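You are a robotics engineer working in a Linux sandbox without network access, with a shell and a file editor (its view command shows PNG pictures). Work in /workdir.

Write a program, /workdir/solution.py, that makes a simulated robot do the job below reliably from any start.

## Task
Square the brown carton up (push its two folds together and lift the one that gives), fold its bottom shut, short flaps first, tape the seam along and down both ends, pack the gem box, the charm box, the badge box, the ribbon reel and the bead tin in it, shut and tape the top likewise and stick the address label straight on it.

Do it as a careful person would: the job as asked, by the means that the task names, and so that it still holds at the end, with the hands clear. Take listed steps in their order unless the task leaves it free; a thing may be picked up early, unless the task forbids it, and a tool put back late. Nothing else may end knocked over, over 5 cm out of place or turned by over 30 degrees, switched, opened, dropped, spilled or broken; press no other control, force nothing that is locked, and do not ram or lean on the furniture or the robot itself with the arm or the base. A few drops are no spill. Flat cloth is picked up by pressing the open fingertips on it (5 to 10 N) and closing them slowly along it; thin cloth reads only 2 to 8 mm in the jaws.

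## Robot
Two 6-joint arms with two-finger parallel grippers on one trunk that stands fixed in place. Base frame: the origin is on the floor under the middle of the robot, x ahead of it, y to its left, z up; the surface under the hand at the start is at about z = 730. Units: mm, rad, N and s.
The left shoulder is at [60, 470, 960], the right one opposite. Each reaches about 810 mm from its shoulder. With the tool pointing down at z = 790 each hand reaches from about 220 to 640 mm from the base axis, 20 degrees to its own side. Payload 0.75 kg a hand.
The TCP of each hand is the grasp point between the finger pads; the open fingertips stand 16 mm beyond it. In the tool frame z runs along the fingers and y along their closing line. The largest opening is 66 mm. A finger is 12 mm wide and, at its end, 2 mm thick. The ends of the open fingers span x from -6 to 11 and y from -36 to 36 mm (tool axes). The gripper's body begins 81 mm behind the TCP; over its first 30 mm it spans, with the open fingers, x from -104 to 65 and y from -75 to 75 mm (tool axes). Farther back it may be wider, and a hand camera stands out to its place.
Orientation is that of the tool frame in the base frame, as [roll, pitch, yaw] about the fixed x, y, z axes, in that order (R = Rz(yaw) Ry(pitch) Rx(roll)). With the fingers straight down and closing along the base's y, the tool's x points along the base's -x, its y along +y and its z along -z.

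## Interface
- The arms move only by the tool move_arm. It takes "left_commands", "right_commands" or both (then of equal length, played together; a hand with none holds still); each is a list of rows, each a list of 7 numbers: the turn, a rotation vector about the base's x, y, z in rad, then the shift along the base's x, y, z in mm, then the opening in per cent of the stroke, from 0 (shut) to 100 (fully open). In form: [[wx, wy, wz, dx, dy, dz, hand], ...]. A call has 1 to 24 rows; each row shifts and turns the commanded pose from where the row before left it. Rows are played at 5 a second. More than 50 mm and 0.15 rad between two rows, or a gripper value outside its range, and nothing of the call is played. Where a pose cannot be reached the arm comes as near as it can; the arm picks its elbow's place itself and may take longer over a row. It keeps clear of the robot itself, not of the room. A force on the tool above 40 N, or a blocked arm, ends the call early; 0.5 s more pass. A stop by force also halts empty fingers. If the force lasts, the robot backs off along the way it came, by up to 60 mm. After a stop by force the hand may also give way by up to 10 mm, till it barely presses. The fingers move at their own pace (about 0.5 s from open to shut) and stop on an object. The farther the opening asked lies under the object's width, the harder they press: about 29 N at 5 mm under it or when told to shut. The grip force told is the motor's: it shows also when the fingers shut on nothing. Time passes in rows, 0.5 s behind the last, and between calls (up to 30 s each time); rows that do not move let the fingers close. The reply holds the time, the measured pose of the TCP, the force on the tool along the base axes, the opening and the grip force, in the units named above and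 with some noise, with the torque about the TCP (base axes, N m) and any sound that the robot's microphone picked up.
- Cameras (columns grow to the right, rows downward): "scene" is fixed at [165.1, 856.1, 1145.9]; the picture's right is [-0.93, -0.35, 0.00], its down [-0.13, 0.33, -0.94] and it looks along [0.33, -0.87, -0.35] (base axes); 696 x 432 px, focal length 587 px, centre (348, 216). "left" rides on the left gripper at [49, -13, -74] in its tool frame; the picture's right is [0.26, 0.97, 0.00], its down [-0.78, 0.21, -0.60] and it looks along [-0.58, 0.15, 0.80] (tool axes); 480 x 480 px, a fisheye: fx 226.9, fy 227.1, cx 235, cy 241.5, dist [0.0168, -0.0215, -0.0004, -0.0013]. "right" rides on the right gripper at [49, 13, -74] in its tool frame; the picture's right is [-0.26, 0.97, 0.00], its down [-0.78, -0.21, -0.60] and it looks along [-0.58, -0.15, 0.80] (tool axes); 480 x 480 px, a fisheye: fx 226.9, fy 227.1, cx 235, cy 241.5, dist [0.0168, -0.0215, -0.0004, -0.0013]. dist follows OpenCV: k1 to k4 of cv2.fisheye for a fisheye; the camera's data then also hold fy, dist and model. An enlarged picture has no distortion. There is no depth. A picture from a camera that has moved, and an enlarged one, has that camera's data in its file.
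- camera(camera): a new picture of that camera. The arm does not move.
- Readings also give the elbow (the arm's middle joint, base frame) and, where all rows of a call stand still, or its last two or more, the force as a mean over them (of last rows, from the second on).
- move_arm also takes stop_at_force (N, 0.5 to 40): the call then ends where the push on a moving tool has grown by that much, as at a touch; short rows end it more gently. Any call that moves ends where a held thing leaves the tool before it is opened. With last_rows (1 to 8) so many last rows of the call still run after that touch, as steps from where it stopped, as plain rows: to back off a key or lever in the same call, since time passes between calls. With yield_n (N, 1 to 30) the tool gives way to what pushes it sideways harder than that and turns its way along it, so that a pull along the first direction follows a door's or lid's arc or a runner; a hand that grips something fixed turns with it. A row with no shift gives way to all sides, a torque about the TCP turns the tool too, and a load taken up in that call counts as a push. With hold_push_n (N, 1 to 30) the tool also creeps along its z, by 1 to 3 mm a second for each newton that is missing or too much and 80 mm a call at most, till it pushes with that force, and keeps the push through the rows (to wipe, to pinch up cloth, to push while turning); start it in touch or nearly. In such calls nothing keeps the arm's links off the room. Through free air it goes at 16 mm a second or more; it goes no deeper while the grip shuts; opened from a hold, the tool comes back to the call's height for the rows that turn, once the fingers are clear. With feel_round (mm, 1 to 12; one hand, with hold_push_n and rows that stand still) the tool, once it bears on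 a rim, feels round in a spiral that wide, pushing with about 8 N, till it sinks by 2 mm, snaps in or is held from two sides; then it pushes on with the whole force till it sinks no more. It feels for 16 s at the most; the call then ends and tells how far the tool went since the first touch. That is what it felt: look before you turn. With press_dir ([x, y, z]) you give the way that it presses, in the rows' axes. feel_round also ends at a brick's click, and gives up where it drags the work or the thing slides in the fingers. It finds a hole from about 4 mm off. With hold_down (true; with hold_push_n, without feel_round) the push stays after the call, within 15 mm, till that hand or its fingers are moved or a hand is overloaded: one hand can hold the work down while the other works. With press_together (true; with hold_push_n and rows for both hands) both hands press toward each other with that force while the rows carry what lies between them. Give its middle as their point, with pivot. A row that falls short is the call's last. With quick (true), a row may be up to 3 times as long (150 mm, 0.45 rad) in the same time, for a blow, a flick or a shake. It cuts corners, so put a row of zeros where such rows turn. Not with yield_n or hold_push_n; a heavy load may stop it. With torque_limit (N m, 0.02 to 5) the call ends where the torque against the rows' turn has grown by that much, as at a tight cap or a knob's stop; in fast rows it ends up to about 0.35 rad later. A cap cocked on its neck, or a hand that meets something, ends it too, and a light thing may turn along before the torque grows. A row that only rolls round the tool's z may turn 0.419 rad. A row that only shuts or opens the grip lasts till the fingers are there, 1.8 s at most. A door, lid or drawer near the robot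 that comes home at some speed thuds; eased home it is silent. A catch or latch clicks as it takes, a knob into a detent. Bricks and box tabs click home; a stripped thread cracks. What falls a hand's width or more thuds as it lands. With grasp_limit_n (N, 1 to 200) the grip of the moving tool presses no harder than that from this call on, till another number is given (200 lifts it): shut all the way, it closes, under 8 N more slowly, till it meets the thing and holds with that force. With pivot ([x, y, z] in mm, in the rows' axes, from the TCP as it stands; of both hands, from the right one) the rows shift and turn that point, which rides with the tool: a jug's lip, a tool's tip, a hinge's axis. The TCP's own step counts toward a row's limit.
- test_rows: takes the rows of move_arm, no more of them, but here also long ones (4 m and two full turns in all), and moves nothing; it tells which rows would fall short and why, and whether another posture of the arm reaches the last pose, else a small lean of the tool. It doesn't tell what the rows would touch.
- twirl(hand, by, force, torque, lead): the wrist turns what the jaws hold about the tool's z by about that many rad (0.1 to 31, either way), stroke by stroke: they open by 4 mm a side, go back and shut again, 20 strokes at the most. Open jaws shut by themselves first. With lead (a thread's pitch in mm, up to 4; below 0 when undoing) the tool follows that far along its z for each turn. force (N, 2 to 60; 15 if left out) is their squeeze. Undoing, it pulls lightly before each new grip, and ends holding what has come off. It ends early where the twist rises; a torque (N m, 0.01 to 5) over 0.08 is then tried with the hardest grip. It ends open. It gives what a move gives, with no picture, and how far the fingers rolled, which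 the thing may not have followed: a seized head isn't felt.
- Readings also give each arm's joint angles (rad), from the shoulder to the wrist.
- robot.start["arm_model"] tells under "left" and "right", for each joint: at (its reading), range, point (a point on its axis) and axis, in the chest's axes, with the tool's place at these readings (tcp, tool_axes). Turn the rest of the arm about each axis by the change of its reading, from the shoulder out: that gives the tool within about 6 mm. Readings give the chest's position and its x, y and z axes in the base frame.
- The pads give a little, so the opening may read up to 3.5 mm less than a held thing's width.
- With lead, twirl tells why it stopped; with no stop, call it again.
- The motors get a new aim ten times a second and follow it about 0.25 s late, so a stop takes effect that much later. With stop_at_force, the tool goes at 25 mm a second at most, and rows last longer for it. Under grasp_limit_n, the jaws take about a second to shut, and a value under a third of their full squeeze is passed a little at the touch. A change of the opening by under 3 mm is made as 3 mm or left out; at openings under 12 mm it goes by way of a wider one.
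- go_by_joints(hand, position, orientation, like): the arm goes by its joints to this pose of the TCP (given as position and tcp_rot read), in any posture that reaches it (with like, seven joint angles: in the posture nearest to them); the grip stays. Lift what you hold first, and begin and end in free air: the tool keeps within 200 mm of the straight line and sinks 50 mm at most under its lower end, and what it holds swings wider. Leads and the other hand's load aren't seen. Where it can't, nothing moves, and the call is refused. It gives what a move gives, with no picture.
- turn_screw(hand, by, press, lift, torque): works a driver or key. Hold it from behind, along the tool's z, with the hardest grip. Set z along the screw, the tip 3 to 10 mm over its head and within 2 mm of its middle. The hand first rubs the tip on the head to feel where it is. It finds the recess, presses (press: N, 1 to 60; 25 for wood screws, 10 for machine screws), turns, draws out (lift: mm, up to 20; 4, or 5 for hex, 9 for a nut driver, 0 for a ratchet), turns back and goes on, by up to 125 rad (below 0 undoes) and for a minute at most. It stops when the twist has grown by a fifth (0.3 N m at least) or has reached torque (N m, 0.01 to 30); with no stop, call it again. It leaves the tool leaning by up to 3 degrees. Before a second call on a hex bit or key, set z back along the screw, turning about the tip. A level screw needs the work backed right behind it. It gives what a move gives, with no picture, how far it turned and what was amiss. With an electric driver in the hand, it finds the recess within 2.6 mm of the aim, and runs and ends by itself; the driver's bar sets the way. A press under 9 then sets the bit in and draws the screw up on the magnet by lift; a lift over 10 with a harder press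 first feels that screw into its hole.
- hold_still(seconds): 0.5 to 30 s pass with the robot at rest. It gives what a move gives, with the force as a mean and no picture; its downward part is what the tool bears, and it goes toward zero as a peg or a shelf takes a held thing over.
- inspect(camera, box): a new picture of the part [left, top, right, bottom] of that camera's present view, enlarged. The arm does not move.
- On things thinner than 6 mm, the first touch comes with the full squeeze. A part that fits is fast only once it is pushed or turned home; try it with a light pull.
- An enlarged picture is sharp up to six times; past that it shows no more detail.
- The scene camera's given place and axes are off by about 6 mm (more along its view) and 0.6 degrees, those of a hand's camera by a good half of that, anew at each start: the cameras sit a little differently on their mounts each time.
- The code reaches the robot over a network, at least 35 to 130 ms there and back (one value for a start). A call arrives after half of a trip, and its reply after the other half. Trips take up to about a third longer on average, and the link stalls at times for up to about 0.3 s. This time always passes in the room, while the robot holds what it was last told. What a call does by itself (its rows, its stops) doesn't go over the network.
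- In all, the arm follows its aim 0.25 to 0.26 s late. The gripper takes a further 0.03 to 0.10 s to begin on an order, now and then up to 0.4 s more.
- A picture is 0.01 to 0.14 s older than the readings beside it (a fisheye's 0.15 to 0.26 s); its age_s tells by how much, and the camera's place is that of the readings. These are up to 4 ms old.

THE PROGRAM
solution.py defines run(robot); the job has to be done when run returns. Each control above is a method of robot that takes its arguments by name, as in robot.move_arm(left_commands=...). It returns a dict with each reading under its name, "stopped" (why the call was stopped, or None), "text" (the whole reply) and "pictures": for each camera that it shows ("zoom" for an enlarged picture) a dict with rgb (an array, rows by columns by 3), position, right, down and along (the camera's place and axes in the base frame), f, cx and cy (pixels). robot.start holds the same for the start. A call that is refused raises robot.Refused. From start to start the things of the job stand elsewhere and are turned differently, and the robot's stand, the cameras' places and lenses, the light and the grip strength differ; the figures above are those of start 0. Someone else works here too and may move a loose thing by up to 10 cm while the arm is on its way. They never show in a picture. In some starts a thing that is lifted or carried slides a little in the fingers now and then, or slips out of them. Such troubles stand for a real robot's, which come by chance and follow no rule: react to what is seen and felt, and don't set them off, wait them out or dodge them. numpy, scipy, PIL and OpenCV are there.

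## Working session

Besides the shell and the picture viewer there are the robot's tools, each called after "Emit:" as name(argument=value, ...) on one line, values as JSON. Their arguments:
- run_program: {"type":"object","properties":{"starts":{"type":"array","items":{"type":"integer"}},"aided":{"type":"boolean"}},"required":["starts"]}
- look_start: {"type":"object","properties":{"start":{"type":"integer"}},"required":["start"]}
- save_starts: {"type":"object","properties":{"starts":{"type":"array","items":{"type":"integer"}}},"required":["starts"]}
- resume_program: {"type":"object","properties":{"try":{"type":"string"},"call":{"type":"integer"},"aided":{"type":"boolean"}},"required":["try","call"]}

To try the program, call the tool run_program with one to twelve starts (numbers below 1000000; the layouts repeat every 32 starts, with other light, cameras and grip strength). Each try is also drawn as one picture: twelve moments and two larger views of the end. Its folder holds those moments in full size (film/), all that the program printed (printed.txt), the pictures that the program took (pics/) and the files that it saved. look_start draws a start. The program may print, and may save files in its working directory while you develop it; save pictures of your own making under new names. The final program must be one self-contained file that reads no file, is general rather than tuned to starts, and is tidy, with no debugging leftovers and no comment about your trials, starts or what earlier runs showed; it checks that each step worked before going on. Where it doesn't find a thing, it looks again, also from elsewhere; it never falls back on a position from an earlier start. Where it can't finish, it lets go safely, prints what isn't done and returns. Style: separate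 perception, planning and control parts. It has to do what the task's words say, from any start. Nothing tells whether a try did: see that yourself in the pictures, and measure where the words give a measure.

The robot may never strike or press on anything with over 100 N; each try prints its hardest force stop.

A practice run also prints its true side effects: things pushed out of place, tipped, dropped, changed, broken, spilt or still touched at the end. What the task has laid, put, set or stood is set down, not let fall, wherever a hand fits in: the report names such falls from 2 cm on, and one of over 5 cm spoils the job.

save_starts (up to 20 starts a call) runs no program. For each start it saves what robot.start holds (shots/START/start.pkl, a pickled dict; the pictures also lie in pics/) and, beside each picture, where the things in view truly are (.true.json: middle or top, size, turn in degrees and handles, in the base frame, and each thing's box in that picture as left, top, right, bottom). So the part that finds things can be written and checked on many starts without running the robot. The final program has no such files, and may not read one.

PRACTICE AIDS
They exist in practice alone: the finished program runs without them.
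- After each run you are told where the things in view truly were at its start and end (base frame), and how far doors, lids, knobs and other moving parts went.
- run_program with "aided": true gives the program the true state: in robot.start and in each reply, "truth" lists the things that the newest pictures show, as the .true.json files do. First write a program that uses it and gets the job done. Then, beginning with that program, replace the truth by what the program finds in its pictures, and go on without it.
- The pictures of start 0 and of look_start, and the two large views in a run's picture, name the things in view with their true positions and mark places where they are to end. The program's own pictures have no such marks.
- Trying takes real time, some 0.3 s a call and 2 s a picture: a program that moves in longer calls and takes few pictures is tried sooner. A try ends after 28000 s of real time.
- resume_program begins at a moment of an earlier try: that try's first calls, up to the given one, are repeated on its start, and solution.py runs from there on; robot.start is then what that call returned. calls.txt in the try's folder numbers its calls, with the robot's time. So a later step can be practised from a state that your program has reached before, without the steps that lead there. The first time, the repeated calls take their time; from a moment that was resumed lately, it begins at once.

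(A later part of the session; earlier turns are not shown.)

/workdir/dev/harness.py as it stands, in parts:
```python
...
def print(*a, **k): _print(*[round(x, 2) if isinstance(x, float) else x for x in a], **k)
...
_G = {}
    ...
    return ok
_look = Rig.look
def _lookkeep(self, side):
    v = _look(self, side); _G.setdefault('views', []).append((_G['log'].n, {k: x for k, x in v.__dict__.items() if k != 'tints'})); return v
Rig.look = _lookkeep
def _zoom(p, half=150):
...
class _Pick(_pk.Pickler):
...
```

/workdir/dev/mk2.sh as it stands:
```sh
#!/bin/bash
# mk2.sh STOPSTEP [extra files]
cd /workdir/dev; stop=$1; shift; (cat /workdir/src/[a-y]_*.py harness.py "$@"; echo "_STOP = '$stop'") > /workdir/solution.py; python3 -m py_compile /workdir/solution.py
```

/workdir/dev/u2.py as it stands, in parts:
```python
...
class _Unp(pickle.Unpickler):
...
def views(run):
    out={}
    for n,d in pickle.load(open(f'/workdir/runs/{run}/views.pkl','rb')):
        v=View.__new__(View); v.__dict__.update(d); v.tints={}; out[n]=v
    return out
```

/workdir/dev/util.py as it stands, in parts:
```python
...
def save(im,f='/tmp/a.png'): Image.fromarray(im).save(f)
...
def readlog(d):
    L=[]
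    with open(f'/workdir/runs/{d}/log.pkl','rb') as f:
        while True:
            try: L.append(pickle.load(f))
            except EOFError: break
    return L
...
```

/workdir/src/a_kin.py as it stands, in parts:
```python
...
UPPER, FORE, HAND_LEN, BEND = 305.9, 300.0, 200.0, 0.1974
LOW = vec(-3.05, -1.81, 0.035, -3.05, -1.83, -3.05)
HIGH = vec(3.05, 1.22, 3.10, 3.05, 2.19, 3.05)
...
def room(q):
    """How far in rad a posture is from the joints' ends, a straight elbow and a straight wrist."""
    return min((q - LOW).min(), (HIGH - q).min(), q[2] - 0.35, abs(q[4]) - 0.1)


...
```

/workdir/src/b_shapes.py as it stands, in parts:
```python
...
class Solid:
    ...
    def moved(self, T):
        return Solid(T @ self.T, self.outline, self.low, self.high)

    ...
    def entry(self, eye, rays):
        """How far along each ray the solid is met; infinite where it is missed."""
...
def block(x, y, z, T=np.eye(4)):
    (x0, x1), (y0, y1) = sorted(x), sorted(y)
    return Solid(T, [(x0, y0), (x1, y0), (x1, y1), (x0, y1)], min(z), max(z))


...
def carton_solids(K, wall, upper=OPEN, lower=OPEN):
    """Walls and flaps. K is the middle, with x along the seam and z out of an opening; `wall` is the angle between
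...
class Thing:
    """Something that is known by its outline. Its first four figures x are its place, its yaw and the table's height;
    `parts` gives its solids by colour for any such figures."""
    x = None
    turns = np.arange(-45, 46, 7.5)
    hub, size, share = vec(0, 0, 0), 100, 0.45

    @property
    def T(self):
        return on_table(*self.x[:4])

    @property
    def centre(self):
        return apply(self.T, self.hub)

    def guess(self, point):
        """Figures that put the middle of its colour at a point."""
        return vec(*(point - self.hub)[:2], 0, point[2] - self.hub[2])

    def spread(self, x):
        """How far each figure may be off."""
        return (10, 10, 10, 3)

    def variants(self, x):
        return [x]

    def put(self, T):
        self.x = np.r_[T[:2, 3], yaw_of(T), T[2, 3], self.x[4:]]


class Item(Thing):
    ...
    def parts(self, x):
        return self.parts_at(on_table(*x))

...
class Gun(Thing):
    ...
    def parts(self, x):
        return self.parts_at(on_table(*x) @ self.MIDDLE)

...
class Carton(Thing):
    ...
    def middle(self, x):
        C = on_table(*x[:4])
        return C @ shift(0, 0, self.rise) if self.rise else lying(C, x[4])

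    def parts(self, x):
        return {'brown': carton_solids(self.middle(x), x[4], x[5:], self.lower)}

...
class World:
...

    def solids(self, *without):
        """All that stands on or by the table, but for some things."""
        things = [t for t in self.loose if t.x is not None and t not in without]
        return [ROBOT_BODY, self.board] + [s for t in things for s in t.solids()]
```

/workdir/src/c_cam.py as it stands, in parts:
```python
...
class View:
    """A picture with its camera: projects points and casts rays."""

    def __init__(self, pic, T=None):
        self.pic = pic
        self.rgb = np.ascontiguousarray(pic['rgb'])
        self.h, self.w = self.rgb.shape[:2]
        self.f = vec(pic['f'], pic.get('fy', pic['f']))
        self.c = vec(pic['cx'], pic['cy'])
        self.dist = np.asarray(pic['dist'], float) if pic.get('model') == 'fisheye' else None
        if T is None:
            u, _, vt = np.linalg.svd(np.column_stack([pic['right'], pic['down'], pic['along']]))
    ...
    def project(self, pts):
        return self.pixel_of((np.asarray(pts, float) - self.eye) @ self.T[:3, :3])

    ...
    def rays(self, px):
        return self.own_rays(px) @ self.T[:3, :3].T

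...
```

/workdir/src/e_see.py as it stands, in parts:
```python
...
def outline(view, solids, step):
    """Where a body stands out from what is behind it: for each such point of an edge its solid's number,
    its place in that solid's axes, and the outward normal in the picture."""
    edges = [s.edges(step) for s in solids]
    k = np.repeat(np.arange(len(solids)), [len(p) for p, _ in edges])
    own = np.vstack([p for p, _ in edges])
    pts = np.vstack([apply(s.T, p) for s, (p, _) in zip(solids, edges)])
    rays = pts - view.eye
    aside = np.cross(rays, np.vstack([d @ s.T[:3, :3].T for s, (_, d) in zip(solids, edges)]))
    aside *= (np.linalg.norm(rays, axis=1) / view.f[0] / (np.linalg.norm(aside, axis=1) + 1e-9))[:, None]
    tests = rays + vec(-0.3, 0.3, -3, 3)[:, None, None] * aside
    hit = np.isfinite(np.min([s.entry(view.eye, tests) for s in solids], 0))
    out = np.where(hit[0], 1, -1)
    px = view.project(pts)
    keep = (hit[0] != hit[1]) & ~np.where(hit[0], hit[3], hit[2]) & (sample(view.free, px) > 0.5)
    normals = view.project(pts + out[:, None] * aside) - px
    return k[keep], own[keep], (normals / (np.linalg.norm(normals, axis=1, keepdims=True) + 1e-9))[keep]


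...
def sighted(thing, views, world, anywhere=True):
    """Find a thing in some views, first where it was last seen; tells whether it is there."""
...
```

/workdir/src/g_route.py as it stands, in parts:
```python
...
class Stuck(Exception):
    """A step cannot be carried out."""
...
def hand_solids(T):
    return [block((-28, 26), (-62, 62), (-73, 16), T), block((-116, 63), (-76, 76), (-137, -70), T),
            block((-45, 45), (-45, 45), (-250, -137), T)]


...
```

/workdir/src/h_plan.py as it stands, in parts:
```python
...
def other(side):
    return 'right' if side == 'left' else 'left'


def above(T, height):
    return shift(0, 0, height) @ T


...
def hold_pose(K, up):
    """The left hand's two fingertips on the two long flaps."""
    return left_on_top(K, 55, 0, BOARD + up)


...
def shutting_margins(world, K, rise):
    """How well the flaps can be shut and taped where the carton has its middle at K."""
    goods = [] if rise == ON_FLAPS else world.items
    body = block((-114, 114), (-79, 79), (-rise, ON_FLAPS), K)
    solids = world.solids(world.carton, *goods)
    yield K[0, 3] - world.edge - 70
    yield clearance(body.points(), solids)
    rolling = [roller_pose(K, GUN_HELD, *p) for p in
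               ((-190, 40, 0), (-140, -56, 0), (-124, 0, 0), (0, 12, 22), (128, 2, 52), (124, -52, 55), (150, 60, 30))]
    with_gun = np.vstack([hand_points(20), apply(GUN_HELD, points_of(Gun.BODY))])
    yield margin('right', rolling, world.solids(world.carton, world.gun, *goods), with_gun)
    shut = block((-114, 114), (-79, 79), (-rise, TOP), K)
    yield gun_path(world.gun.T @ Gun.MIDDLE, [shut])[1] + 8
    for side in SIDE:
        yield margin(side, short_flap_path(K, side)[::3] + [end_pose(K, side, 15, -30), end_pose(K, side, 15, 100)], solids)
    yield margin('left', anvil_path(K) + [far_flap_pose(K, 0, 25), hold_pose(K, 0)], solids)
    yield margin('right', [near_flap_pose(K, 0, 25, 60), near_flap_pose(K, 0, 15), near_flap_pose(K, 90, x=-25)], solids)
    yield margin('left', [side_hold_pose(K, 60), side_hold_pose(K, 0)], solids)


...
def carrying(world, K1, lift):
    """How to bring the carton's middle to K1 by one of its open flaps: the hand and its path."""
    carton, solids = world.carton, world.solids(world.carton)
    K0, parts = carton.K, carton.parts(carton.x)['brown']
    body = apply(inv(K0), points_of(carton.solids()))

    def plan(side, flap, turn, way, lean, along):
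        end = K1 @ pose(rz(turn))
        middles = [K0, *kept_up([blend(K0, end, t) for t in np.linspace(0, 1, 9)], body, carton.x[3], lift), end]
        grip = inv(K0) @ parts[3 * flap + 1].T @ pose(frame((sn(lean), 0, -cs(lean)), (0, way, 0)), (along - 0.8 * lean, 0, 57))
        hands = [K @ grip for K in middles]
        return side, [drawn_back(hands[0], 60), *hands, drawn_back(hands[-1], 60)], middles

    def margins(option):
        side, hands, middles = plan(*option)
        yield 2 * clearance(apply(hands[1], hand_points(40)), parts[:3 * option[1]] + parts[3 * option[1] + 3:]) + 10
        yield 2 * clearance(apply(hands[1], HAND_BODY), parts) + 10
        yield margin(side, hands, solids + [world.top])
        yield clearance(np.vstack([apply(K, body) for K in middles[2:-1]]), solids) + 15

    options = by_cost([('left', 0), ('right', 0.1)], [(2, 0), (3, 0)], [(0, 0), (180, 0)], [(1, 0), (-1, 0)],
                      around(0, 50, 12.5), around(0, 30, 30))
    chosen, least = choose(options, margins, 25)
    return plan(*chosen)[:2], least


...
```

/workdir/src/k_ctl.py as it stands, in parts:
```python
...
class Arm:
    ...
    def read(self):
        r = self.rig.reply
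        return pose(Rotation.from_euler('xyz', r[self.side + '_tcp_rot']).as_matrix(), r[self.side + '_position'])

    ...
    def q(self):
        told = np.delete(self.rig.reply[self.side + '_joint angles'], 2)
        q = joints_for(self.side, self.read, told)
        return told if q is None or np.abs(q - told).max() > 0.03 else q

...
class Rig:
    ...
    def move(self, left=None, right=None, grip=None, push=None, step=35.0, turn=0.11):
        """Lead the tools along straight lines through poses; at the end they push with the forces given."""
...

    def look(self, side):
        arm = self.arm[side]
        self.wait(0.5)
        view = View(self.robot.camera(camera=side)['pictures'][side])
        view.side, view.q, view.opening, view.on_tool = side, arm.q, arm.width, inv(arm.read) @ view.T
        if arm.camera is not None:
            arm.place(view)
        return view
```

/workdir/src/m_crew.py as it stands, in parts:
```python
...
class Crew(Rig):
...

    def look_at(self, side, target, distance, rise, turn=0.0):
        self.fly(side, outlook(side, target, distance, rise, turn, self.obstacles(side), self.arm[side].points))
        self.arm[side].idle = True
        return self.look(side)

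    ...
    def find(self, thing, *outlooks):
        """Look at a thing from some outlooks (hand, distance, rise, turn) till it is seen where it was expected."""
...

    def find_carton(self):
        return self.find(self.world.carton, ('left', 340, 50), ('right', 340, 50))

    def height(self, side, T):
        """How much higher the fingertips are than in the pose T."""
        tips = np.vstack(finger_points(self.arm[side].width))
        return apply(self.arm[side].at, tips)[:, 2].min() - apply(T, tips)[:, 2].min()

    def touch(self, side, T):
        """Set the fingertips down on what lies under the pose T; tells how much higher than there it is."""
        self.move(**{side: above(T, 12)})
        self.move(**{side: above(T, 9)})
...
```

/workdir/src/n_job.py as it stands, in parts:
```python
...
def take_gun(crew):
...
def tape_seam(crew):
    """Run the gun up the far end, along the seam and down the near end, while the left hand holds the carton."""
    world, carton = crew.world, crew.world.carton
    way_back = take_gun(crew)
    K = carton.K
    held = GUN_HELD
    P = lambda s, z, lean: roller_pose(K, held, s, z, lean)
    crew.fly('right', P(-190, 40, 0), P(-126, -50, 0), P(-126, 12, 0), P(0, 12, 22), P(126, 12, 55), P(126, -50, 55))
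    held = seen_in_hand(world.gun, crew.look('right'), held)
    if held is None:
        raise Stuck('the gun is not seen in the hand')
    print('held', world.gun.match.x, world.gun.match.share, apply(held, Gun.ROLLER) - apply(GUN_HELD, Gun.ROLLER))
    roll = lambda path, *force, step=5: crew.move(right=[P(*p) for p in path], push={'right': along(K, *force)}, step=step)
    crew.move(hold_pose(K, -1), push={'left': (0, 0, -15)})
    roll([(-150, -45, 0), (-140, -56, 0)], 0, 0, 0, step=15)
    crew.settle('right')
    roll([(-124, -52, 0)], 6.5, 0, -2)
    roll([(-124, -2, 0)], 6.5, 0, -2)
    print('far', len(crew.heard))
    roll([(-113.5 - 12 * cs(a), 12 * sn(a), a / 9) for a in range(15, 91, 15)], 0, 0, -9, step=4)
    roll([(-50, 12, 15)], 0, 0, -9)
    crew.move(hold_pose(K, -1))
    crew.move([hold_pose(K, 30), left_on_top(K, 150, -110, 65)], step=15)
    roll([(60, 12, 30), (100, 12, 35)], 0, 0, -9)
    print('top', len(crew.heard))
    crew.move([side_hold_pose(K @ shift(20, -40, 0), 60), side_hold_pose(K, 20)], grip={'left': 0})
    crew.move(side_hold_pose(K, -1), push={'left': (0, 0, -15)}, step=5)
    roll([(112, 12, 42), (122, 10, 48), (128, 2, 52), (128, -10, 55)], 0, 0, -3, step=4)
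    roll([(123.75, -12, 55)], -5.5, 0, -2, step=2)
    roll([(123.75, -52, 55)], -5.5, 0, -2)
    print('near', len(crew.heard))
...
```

View /tmp/a.png

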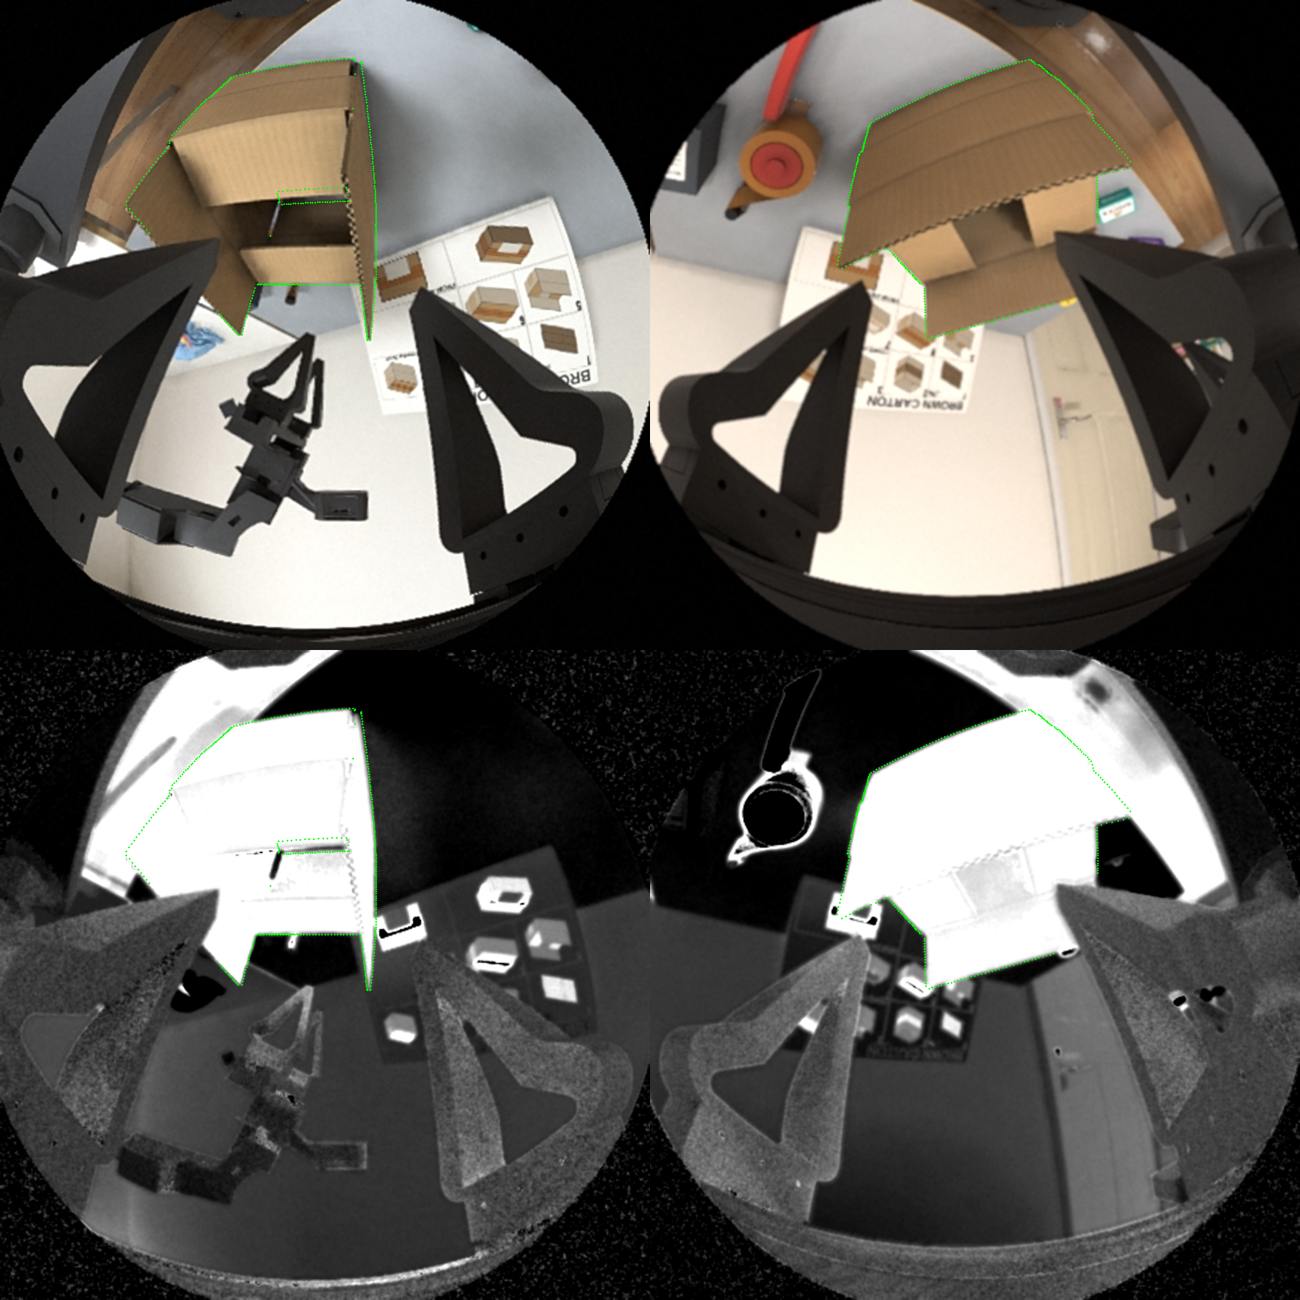

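```bash
cd /workdir && cat > dev/ed.py <<'EOF'
def sub(p,a,b,n=1):
    p='/workdir/src/'+p; s=open(p).read(); assert s.count(a)>=1,('missing',a); assert n==0 or s.count(a)==n,('count',s.count(a),a); open(p,'w').write(s.replace(a,b))
def between(p,a,b,new):
    p='/workdir/src/'+p; s=open(p).read(); i=s.index(a); j=s.index(b,i+1) if b else len(s); open(p,'w').write(s[:i]+new+s[j:])
EOF
cd dev; python3 - <<'EOF'
from ed import *
sub('a_kin.py','''    """How far in rad a posture is from the joints' ends, a straight elbow and a straight wrist."""
    return min((q - LOW).min(), (HIGH - q).min(), q[2] - 0.35, abs(q[4]) - 0.1)''','''    """How far in rad a posture is from the joints' ends and a straight wrist; 150 mm of spare reach count as a rad."""
    spare = 604 - (UPPER + FORE) * math.cos((q[2] - BEND) / 2)
    return min((q - LOW).min(), (HIGH - q).min(), spare / 150, abs(q[4]) - 0.1)''')
sub('c_cam.py','''casts rays."""

    def __init__''','''casts rays. Edges before or behind its `screens` are not to be seen."""
    screens = ()

    def __init__''')
sub('e_see.py','''    normals = view.project(pts + out''','''    for screen in view.screens:
        keep &= np.isinf(screen.entry(view.eye, rays))
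    normals = view.project(pts + out''')
sub('b_shapes.py','''        return {'brown': carton_solids(self.middle(x), x[4], x[5:], self.lower)}''','''        K = self.middle(x)
        shade = [block((-106, 106), (-71, 71), (-self.rise, 1 - self.rise), K)] if self.rise else []
        return {'brown': carton_solids(K, x[4], x[5:], self.lower) + shade}''')
sub('b_shapes.py','''    def solids(self, *without):''','''    @property
    def aisle(self):
        """Where the floor shows in front of the table."""
        return block((-900, self.edge + 10), (-2000, 2000), (self.table - 1, self.table))

    def solids(self, *without):''')
sub('h_plan.py',"K0, parts = carton.K, carton.parts(carton.x)['brown']","K0, parts = carton.K, carton.parts(carton.x)['brown'][:12]")
sub('h_plan.py',"((-190, 40, 0), (-140, -56, 0)","((-155, 45, 20), (-140, -56, 0)")
sub('m_crew.py','''    def look_at(self''','''    def look(self, side):
        view = super().look(side)
        if self.arm[side].camera is not None:
            view.screens = [self.world.aisle] + hand_solids(self.arm[other(side)].at)
        return view

    def look_at(self''')
between('m_crew.py','    def find_carton','    def height','''    def find_carton(self):
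        return self.find(self.world.carton, ('left', 340, 50, 20), ('right', 340, 50, -20))

    def update(self, thing, *views):
        """Make sure that a thing is still about where it was; tells how far it has moved."""
        expected = thing.centre
        if not sighted(thing, views, self.world, False):
            raise Stuck('the %s is not where it was' % thing.name)
        return np.linalg.norm(thing.centre - expected)

''')
sub('n_job.py','''    way_back = take_gun(crew)
''','''    crew.update(carton, *(crew.look_at('right', carton.centre, 300, 45, turn) for turn in (-30, 30)))
    way_back = take_gun(crew)
''')
sub('n_job.py',"P(-190, 40, 0)","P(-155, 45, 20)")
sub('n_job.py',"    crew.move(hold_pose(K, -1), push={'left': (0, 0, -15)})","    hold = above(crew.arm['left'].goal, 0)\n    crew.move(hold, push={'left': (0, 0, -15)})")
sub('n_job.py',"""    crew.move(hold_pose(K, -1))
    crew.move([hold_pose(K, 30), left""","""    crew.move(hold)
    crew.move([above(hold, 30), left""")
sub('n_job.py',"roll([(-150, -45, 0), (-140, -56, 0)]","roll([(-150, -20, 5), (-140, -56, 0)]")
EOF
sed -i 's/^_look = Rig.look/_look = Crew.look/; s/^Rig.look = _lookkeep/Crew.look = _lookkeep/' harness.py; ./mk2.sh turn
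```

```text
(no output)
```

Emit:
resume_program(try="075_start1", call=199, aided=true)

```text
start 1: the program crashed; ended at 504 s after 84 calls; force stops 0; side effects: none; picture: runs/077_start1/film.png
truly, at the start (base frame, mm): brown carton middle [460.0, 80.0, 732.0], turned -90.0 degrees; gem box middle [380.0, 421.0, 744.0], turned -55.0 degrees; brown carton inside top [420.0, 80.0, 808.0], turned -90.0 degrees; charm box middle [486.0, 463.0, 745.0], turned 130.0 degrees; badge box middle [359.0, 238.0, 742.0], turned -20.0 degrees; ribbon reel middle [455.0, 284.0, 744.0], turned 162.0 degrees; bead tin middle [622.0, 427.0, 743.0], turned 68.0 degrees; address label middle [515.0, -440.0, 805.0], turned -90.0 degrees; brown carton back bottom flap middle [376.0, -70.0, 741.0], turned to 0.0 degrees (shut 90.0, open 0.0); brown carton back wall middle [460.0, -70.0, 741.0], turned to 178.0 degrees (shut 90.0, open 0.0); brown carton front bottom flap middle [376.0, 80.0, 732.0], turned to 0.0 degrees (shut 90.0, open 0.0); brown carton left bottom flap middle [380.0, 115.0, 738.0], turned to 0.0 degrees (shut 90.0, open 0.0); brown carton left wall middle [460.0, 115.0, 738.0], turned to 2.0 degrees (shut 90.0, open 0.0); brown carton back top flap middle [544.0, -70.0, 741.0], turned to 0.0 degrees (shut 90.0, open 0.0); brown carton front top flap middle [544.0, 80.0, 732.0], turned to 0.0 degrees (shut 90.0, open 0.0); brown carton left top flap middle [540.0, 115.0, 738.0], turned to 0.0 degrees (shut 90.0, open 0.0)
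truly, at the end (base frame, mm): brown carton middle [492.0, -57.0, 777.0], turned -120.0 degrees; gem box middle [380.0, 421.0, 744.0], turned -55.0 degrees; charm box middle [486.0, 463.0, 745.0], turned 130.0 degrees; badge box middle [359.0, 238.0, 742.0], turned -20.0 degrees; ribbon reel middle [455.0, 284.0, 744.0], turned 162.0 degrees; bead tin middle [622.0, 427.0, 743.0], turned 68.0 degrees; address label middle [515.0, -440.0, 805.0], turned -90.0 degrees; brown carton right top flap middle [371.0, -113.0, 857.0], turned to -0.0 degrees (shut 90.0, open 0.0); brown carton back top flap middle [361.0, 25.0, 861.0], turned to -0.3 degrees (shut 90.0, open 0.0); brown carton right wall middle [371.0, -113.0, 777.0], turned to 92.2 degrees (shut 90.0, open 0.0); brown carton left top flap middle [482.0, 81.0, 857.0], turned to 0.0 degrees (shut 90.0, open 0.0); brown carton front top flap middle [491.0, -56.0, 861.0], turned to 0.9 degrees (shut 90.0, open 0.0); brown carton back wall middle [362.0, 25.0, 777.0], turned to 87.8 degrees (shut 90.0, open 0.0); brown carton left wall middle [482.0, 81.0, 777.0], turned to 92.2 degrees (shut 90.0, open 0.0); red tape gun middle [502.0, -283.0, 759.0], turned 2.0 degrees; label feeder middle [541.0, -440.0, 767.0], turned -90.0 degrees
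truly, parts that move: brown carton back bottom flap turns from 90 (shut) to 0 (open) degrees: 0 at the start, 0 to 90.3 on the way, 90.2 at the end; brown carton back wall turns from 90 (shut) to 0 (open) degrees: 178 at the start, 87.6 to 178 on the way, 87.8 at the end; brown carton front bottom flap turns from 90 (shut) to 0 (open) degrees: 0 at the start, 0 to 90.3 on the way, 90.2 at the end; brown carton left bottom flap turns from 90 (shut) to 0 (open) degrees: 0 at the start, 0 to 90 on the way, 89.9 at the end; brown carton left wall turns from 90 (shut) to 0 (open) degrees: 2 at the start, 2 to 92.4 on the way, 92.2 at the end; brown carton back top flap turns from 90 (shut) to 0 (open) degrees: 0 at the start, -0.8 to 0 on the way, -0.3 at the end; brown carton front top flap turns from 90 (shut) to 0 (open) degrees: 0 at the start, 0 to 2.5 on the way, 0.9 at the end; brown carton left top flap turns from 90 (shut) to 0 (open) degrees: 0 at the start, 0 to 0 on the way, 0 at the end
resumed 075_start1/state_long.key 0.2
   [205] carton [423 -62 149 729  94  90  90  90  90] 0.66 err [ 3.2 -0.1 -1.3] -1.2 | BBF=90 BTF=-1 BW=88 FBF=90 FTF=2 LBF=90 LTF=-0 LW=92 RBF=90
gun width 21.8
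held [-4.4 -0.5  1.  -0.9  0.2 -0.1] 0.7 [-6.5 -1.2  3.1]
   [225] heard: rip, rip <tape_seam:1882>
far 1
   [227] heard: rip, rip <tape_seam:1885>
   [230] heard: rip, rip, rip, rip <tape_seam:1888>
   [231] heard: rip, rip, rip, rip <tape_seam:1888>
top 4
near 5
   [239] heard: snap <tape_seam:1897>
   [252] carton [421 -66 151 729  92  90  90  88  90] 0.60 err [ 2.  -4.7 -0.9] 0.6 | BBF=90 BTF=-0 BW=88 FBF=90 FTF=2 LBF=90 LTF=-0 LW=92 RBF=90 RW=92
== tape done at call 253 (cpu 1)
turn (431.04507040151697, -21.440728445736937, 90.0) 8.52
   [282] carton [429 -20  60 729  89   0   0   0   3] 0.82 err [ 3.3 -2.  -1.2] 0.1 | BBF=90 BTF=-0 BW=88 FBF=90 FTF=1 LBF=90 LTF=0 LW=92 RBF=90 RTF=-0 RW=92
== turn done at call 283 (cpu 5)
Traceback (most recent call last):
  File "solution.py", line 2111, in run
    _pk.dump(_G.get('views', [])[24 if first == 0 and _STOP not in ("survey", "touch") else 0:], open('views.pkl', 'wb'))
    ~~~~~~~~^^^^^^^^^^^^^^^^^^^^^^^^^^^^^^^^^^^^^^^^^^^^^^^^^^^^^^^^^^^^^^^^^^^^^^^^^^^^^^^^^^^^^^^^^^^^^^^^^^^^^^^^^^^^^
_pickle.PicklingError: Can't pickle <class '<run_path>.Solid'>: import of module '<run_path>' failed
```

```bash
cd /workdir/dev; python3 - <<'EOF'
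s=open('harness.py').read()
s=s.replace("""_pk.dump(_G.get('views', [])[24 if first == 0 and _STOP not in ("survey", "touch") else 0:], open('views.pkl', 'wb'))""","""_Pick(open('views.pkl', 'wb')).dump(_G.get('views', [])[24 if first == 0 and _STOP not in ("survey", "touch") else 0:])""")
s=s.replace("if k != 'tints'})); return v","if k not in ('tints', 'free', 'colours')})); return v")
open('harness.py','w').write(s)
s=open('u2.py').read()
s=s.replace("for n,d in pickle.load(open(f'/workdir/runs/{run}/views.pkl','rb')):","for n,d in _Unp(open(f'/workdir/runs/{run}/views.pkl','rb')).load():")
open('u2.py','w').write(s)
EOF
ls ../runs/077_start1/pics | head -40; cat > pv.py <<'EOF'
import sys,glob
from PIL import Image
import numpy as np
run=sys.argv[1]; fs=sorted(glob.glob(f'/workdir/runs/{run}/pics/*.png'))
sel=[f for f in fs if int(f.split('/')[-1].split('_')[0]) in map(int,sys.argv[3:])] if len(sys.argv)>3 else fs
c=int(sys.argv[2]); ims=[Image.open(f).convert('RGB') for f in sel]; w=min(1500//c,720)
ims=[i.resize((w,int(w*i.height/i.width)),Image.LANCZOS) for i in ims]; h=max(i.height for i in ims)
W=Image.new('RGB',(w*c,h*((len(ims)+c-1)//c)))
for k,i in enumerate(ims): W.paste(i,((k%c)*w,(k//c)*h))
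W.save('/tmp/a.png'); print([f.split('/')[-1] for f in sel])
EOF
python3 pv.py 077_start1 3; ./mk2.sh pack
```

```text
243_right.json
243_right.png
246_right.json
246_right.png
249_right.json
249_right.png
260_right.json
260_right.png
295_left.json
295_left.png
298_right.json
298_right.png
325_left.json
325_left.png
330_right.json
330_right.png
['243_right.png', '246_right.png', '249_right.png', '260_right.png', '295_left.png', '298_right.png', '325_left.png', '330_right.png']
```

View /tmp/a.png

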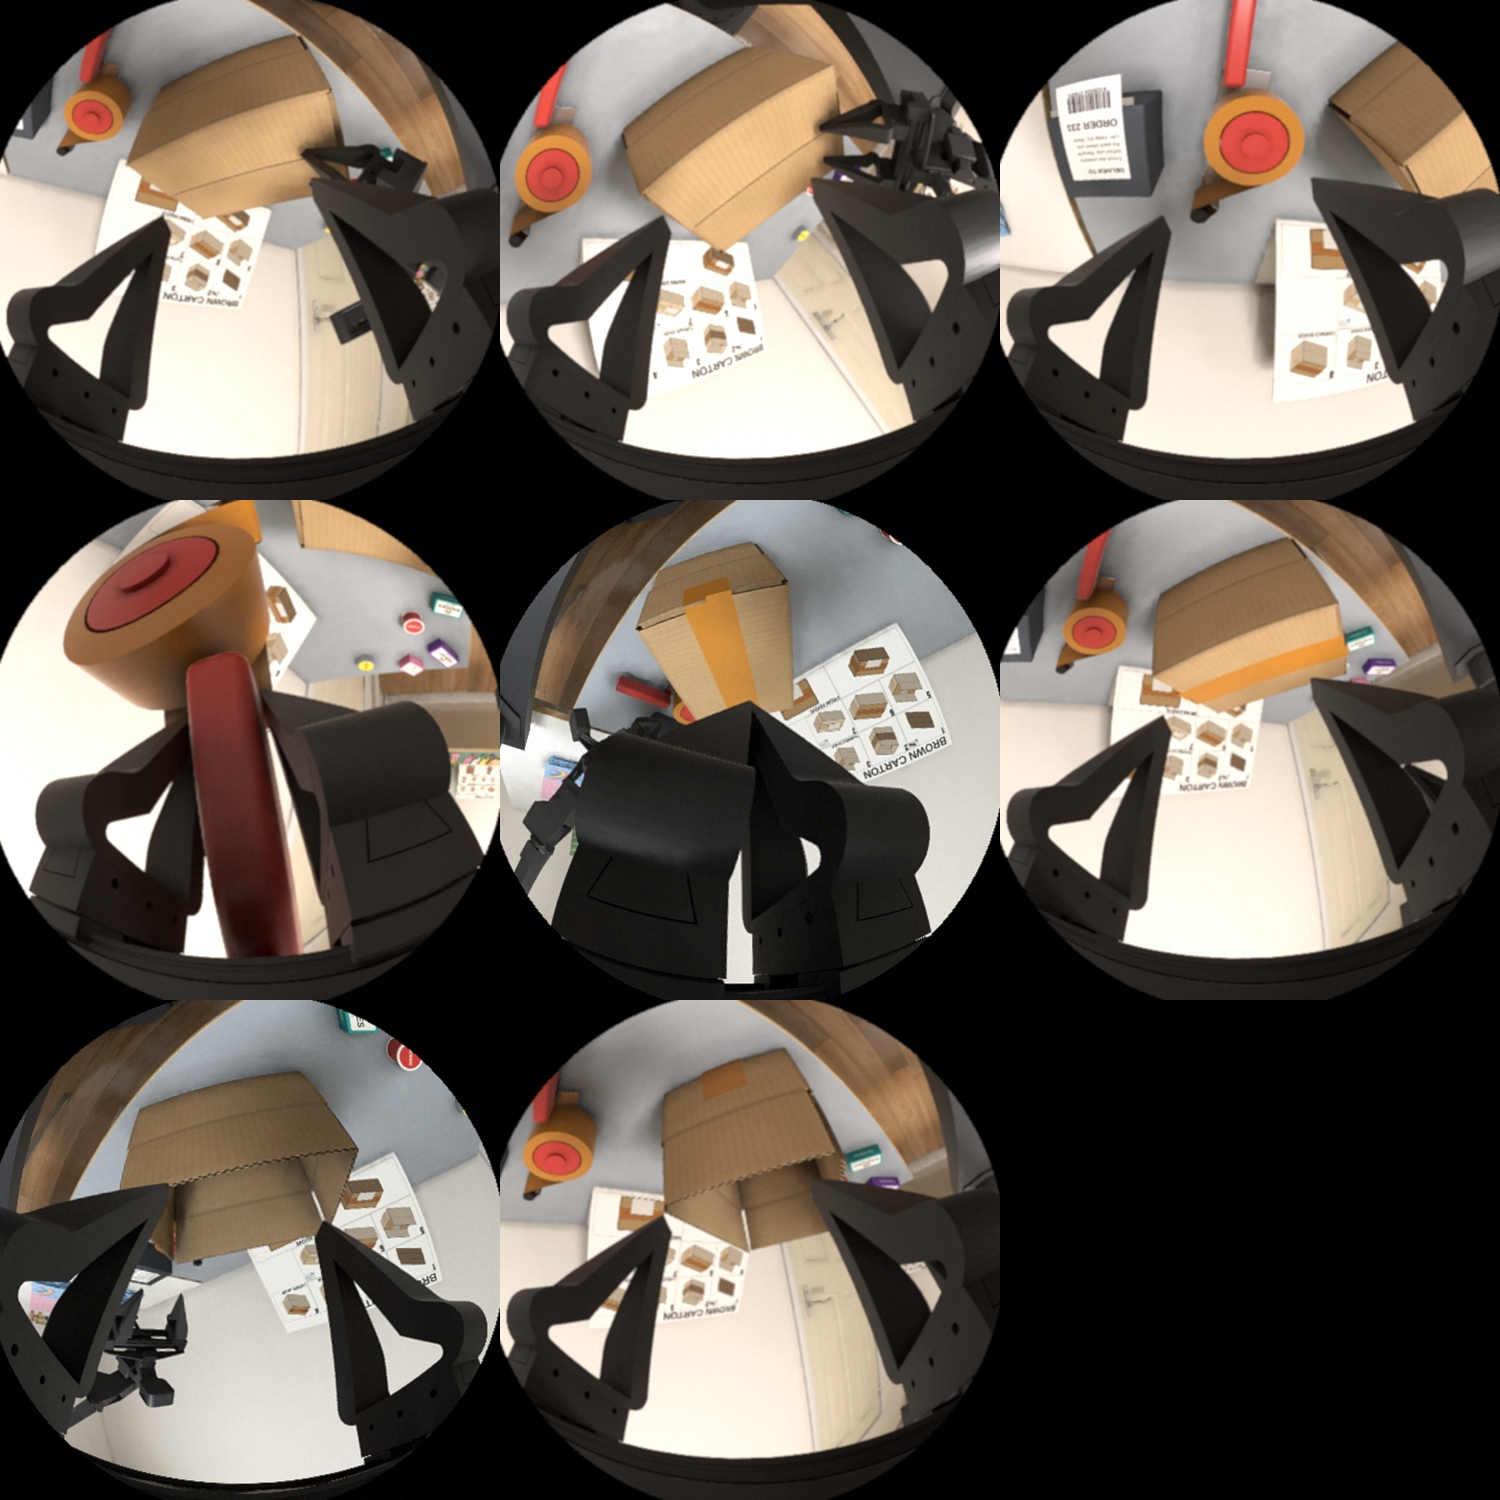

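```bash
cd /workdir; tail -2 runs/077_start1/calls.txt
```

```text
282 502.8 s camera
283 504.0 s hold_still
```

Emit:
resume_program(try="077_start1", call=283, aided=true)

```text
start 1: the program crashed; ended at 731 s after 146 calls; force stops 0; side effects: none; picture: runs/078_start1/film.png
truly, at the start (base frame, mm): brown carton middle [460.0, 80.0, 732.0], turned -90.0 degrees; gem box middle [380.0, 421.0, 744.0], turned -55.0 degrees; brown carton inside top [420.0, 80.0, 808.0], turned -90.0 degrees; charm box middle [486.0, 463.0, 745.0], turned 130.0 degrees; badge box middle [359.0, 238.0, 742.0], turned -20.0 degrees; ribbon reel middle [455.0, 284.0, 744.0], turned 162.0 degrees; bead tin middle [622.0, 427.0, 743.0], turned 68.0 degrees; address label middle [515.0, -440.0, 805.0], turned -90.0 degrees; brown carton back bottom flap middle [376.0, -70.0, 741.0], turned to 0.0 degrees (shut 90.0, open 0.0); brown carton back wall middle [460.0, -70.0, 741.0], turned to 178.0 degrees (shut 90.0, open 0.0); brown carton front bottom flap middle [376.0, 80.0, 732.0], turned to 0.0 degrees (shut 90.0, open 0.0); brown carton left bottom flap middle [380.0, 115.0, 738.0], turned to 0.0 degrees (shut 90.0, open 0.0); brown carton left wall middle [460.0, 115.0, 738.0], turned to 2.0 degrees (shut 90.0, open 0.0); brown carton back top flap middle [544.0, -70.0, 741.0], turned to 0.0 degrees (shut 90.0, open 0.0); brown carton front top flap middle [544.0, 80.0, 732.0], turned to 0.0 degrees (shut 90.0, open 0.0); brown carton left top flap middle [540.0, 115.0, 738.0], turned to 0.0 degrees (shut 90.0, open 0.0)
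truly, at the end (base frame, mm): brown carton middle [332.0, -2.0, 777.0], turned 153.0 degrees; bead tin middle [563.0, 451.0, 743.0], turned 67.0 degrees; address label middle [515.0, -440.0, 805.0], turned -90.0 degrees; brown carton back wall middle [407.0, 133.0, 777.0], turned to 87.8 degrees (shut 90.0, open 0.0); brown carton back top flap middle [407.0, 132.0, 861.0], turned to 0.2 degrees (shut 90.0, open 0.0); label feeder middle [541.0, -440.0, 767.0], turned -90.0 degrees; red tape gun middle [502.0, -283.0, 759.0], turned 2.0 degrees; brown carton left top flap middle [469.0, 15.0, 857.0], turned to 0.0 degrees (shut 90.0, open 0.0); carton leaflet middle [777.0, 5.0, 863.0], turned -90.0 degrees
truly, parts that move: brown carton back bottom flap turns from 90 (shut) to 0 (open) degrees: 0 at the start, 0 to 90.3 on the way, 90.1 at the end; brown carton back wall turns from 90 (shut) to 0 (open) degrees: 178 at the start, 87.6 to 178 on the way, 87.8 at the end; brown carton front bottom flap turns from 90 (shut) to 0 (open) degrees: 0 at the start, 0 to 90.3 on the way, 90.1 at the end; brown carton left bottom flap turns from 90 (shut) to 0 (open) degrees: 0 at the start, 0 to 90 on the way, 89.8 at the end; brown carton left wall turns from 90 (shut) to 0 (open) degrees: 2 at the start, 2 to 92.4 on the way, 92.2 at the end; brown carton back top flap turns from 90 (shut) to 0 (open) degrees: 0 at the start, -1.8 to 0.2 on the way, 0.2 at the end; brown carton front top flap turns from 90 (shut) to 0 (open) degrees: 0 at the start, 0 to 1.6 on the way, 0.9 at the end; brown carton left top flap turns from 90 (shut) to 0 (open) degrees: 0 at the start, 0 to 0 on the way, 0 at the end
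resumed 077_start1/state_turn.key 0.3
spot [372.  60.] 153.0 [26.  39.6 20.5 18.3 62.8]
carry left 32.36
   [299] carton [372  62 154 729  86   0  -1   0   1] 0.88 err [ 1.5 -3.  -0.7] 1.0 | BTF=0 BW=88 FBF=90 FTF=1 LTF=0 LW=92 RBF=90 RTF=-0 RW=92
== packspot done at call 301 (cpu 2)
pick gem box 32.44 48.5 [-2.1  0.9 -2.3]
   held [-0.5  0.1 -1.5  1.3 -0.2 -0.3] 1.0
   lower 5.23
   in True [-41.9 -17.3 -39.9] 0.98
pick charm box 40.0 48.1 [ 0.1 -1.   0.2]
   held [-1.8  0.2  2.  -0.9  0.5  0.4] 1.0
   lower 6.85
   in True [ 33.9  46.4 -38.6] 0.67
pick badge box 21.28 47.4 [3.3 1.  1.4]
   held [-2.4 -0.   3.7 -4.  -2.  -0.6] 0.62
   lower 10.99
   in True [ -0.5  23.2 -11.7] 0.88
pick ribbon reel 28.96 50.3 [-1.6 -0.7 -0.7]
   held [-1.5 -0.3  0.6  0.5 -0.1 -0. ] 1.0
   lower 6.55
   in True [ 36.7 -45.  -39.3] 1.0
pick bead tin 29.52 0.0 [ 2.9 -1.8  0.7]
   held [0. 0. 0. 0. 0. 0.] 0.0
Traceback (most recent call last):
  File "solution.py", line 2102, in run
    t0 = _time.process_time(); step(crew); crew.wait(0.5); r = crew.reply; crew.reply = {a: b for a, b in r.items() if a != 'pictures'}
                               ~~~~^^^^^^
  File "solution.py", line 1975, in pack
    pack_item(crew, item, packed)
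    ~~~~~~~~~^^^^^^^^^^^^^^^^^^^^
  File "solution.py", line 1956, in pack_item
    arm.load = apply(held, points_of([item.body(np.eye(4))]))
               ~~~~~^^^^^^^^^^^^^^^^^^^^^^^^^^^^^^^^^^^^^^^^^
  File "solution.py", line 71, in apply
    return np.asarray(pts, float) @ T[:3, :3].T + T[:3, 3]
                                    ~^^^^^^^^
TypeError: 'NoneType' object is not subscriptable
```

```bash
cd /workdir/dev; cat > q3.py <<'EOF'
from u2 import *
for n,name,kw,d in readlog('078_start1'):
    if n>405:
        t=[x for x in d.get('truth',[]) if x['name']=='bead tin']
        print(n,name,round(d.get('t',0),1),np.round(d.get('left_position',[0])),d.get('left_width'),t[0]['centre'] if t else '')
EOF
python3 q3.py; python3 - <<'EOF'
import glob
print([f.split('/')[-1] for f in sorted(glob.glob('/workdir/runs/078_start1/pics/*.png'))])
EOF
```

```text
406 move_arm 702.5 [364. 110. 854.] 50.3 [622.0, 427.0, 743.0]
407 move_arm 703.5 [364. 112. 852.] 50.3 [622.0, 427.0, 743.0]
408 move_arm 704.5 [364. 110. 855.] 50.3 [622.0, 427.0, 743.0]
409 move_arm 705.5 [363. 112. 855.] 50.3 [622.0, 427.0, 743.0]
410 move_arm 707.7 [362. 111. 793.] 50.3 [622.0, 427.0, 743.0]
411 move_arm 708.7 [365. 110. 794.] 50.3 [622.0, 427.0, 743.0]
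412 move_arm 710.1 [365. 110. 793.] 60.4 [622.0, 427.0, 743.0]
413 move_arm 713.2 [368.  90. 952.] 60.4 [622.0, 427.0, 743.0]
414 hold_still 714.3 [368.  90. 953.] 60.4 [622.0, 427.0, 743.0]
415 camera 0 [0] None [622.0, 427.0, 743.0]
416 move_arm 717.9 [612. 442. 878.] 60.4 [622.0, 427.0, 743.0]
417 hold_still 719.0 [612. 442. 877.] 60.4 [622.0, 427.0, 743.0]
418 camera 0 [0] None [622.0, 427.0, 743.0]
419 move_arm 720.6 [591. 421. 825.] 60.4 [622.0, 427.0, 743.0]
420 move_arm 721.6 [590. 420. 825.] 66.0 [622.0, 427.0, 743.0]
421 hold_still 722.7 [590. 420. 825.] 66.0 [622.0, 427.0, 743.0]
422 camera 0 [0] None [622.0, 427.0, 743.0]
423 move_arm 724.5 [609. 417. 779.] 66.0 [563.0, 451.0, 743.0]
424 move_arm 725.5 [611. 417. 781.] 66.0 [563.0, 451.0, 743.0]
425 move_arm 726.9 [621. 414. 758.] 66.0 [563.0, 451.0, 743.0]
426 move_arm 728.5 [623. 414. 758.] 0.0 [563.0, 451.0, 743.0]
427 move_arm 730.1 [622. 414. 808.] 0.0 [563.0, 451.0, 743.0]
428 hold_still 731.2 [622. 414. 808.] 0.0 [563.0, 451.0, 743.0]
429 camera 0 [0] None [563.0, 451.0, 743.0]
['346_left.png', '349_right.png', '355_left.png', '359_left.png', '368_left.png', '380_left.png', '383_left.png', '387_left.png', '396_left.png', '409_left.png', '412_left.png', '419_left.png', '429_left.png', '441_left.png', '446_left.png', '450_left.png', '459_left.png', '471_left.png', '474_left.png', '478_left.png', '485_left.png']
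```

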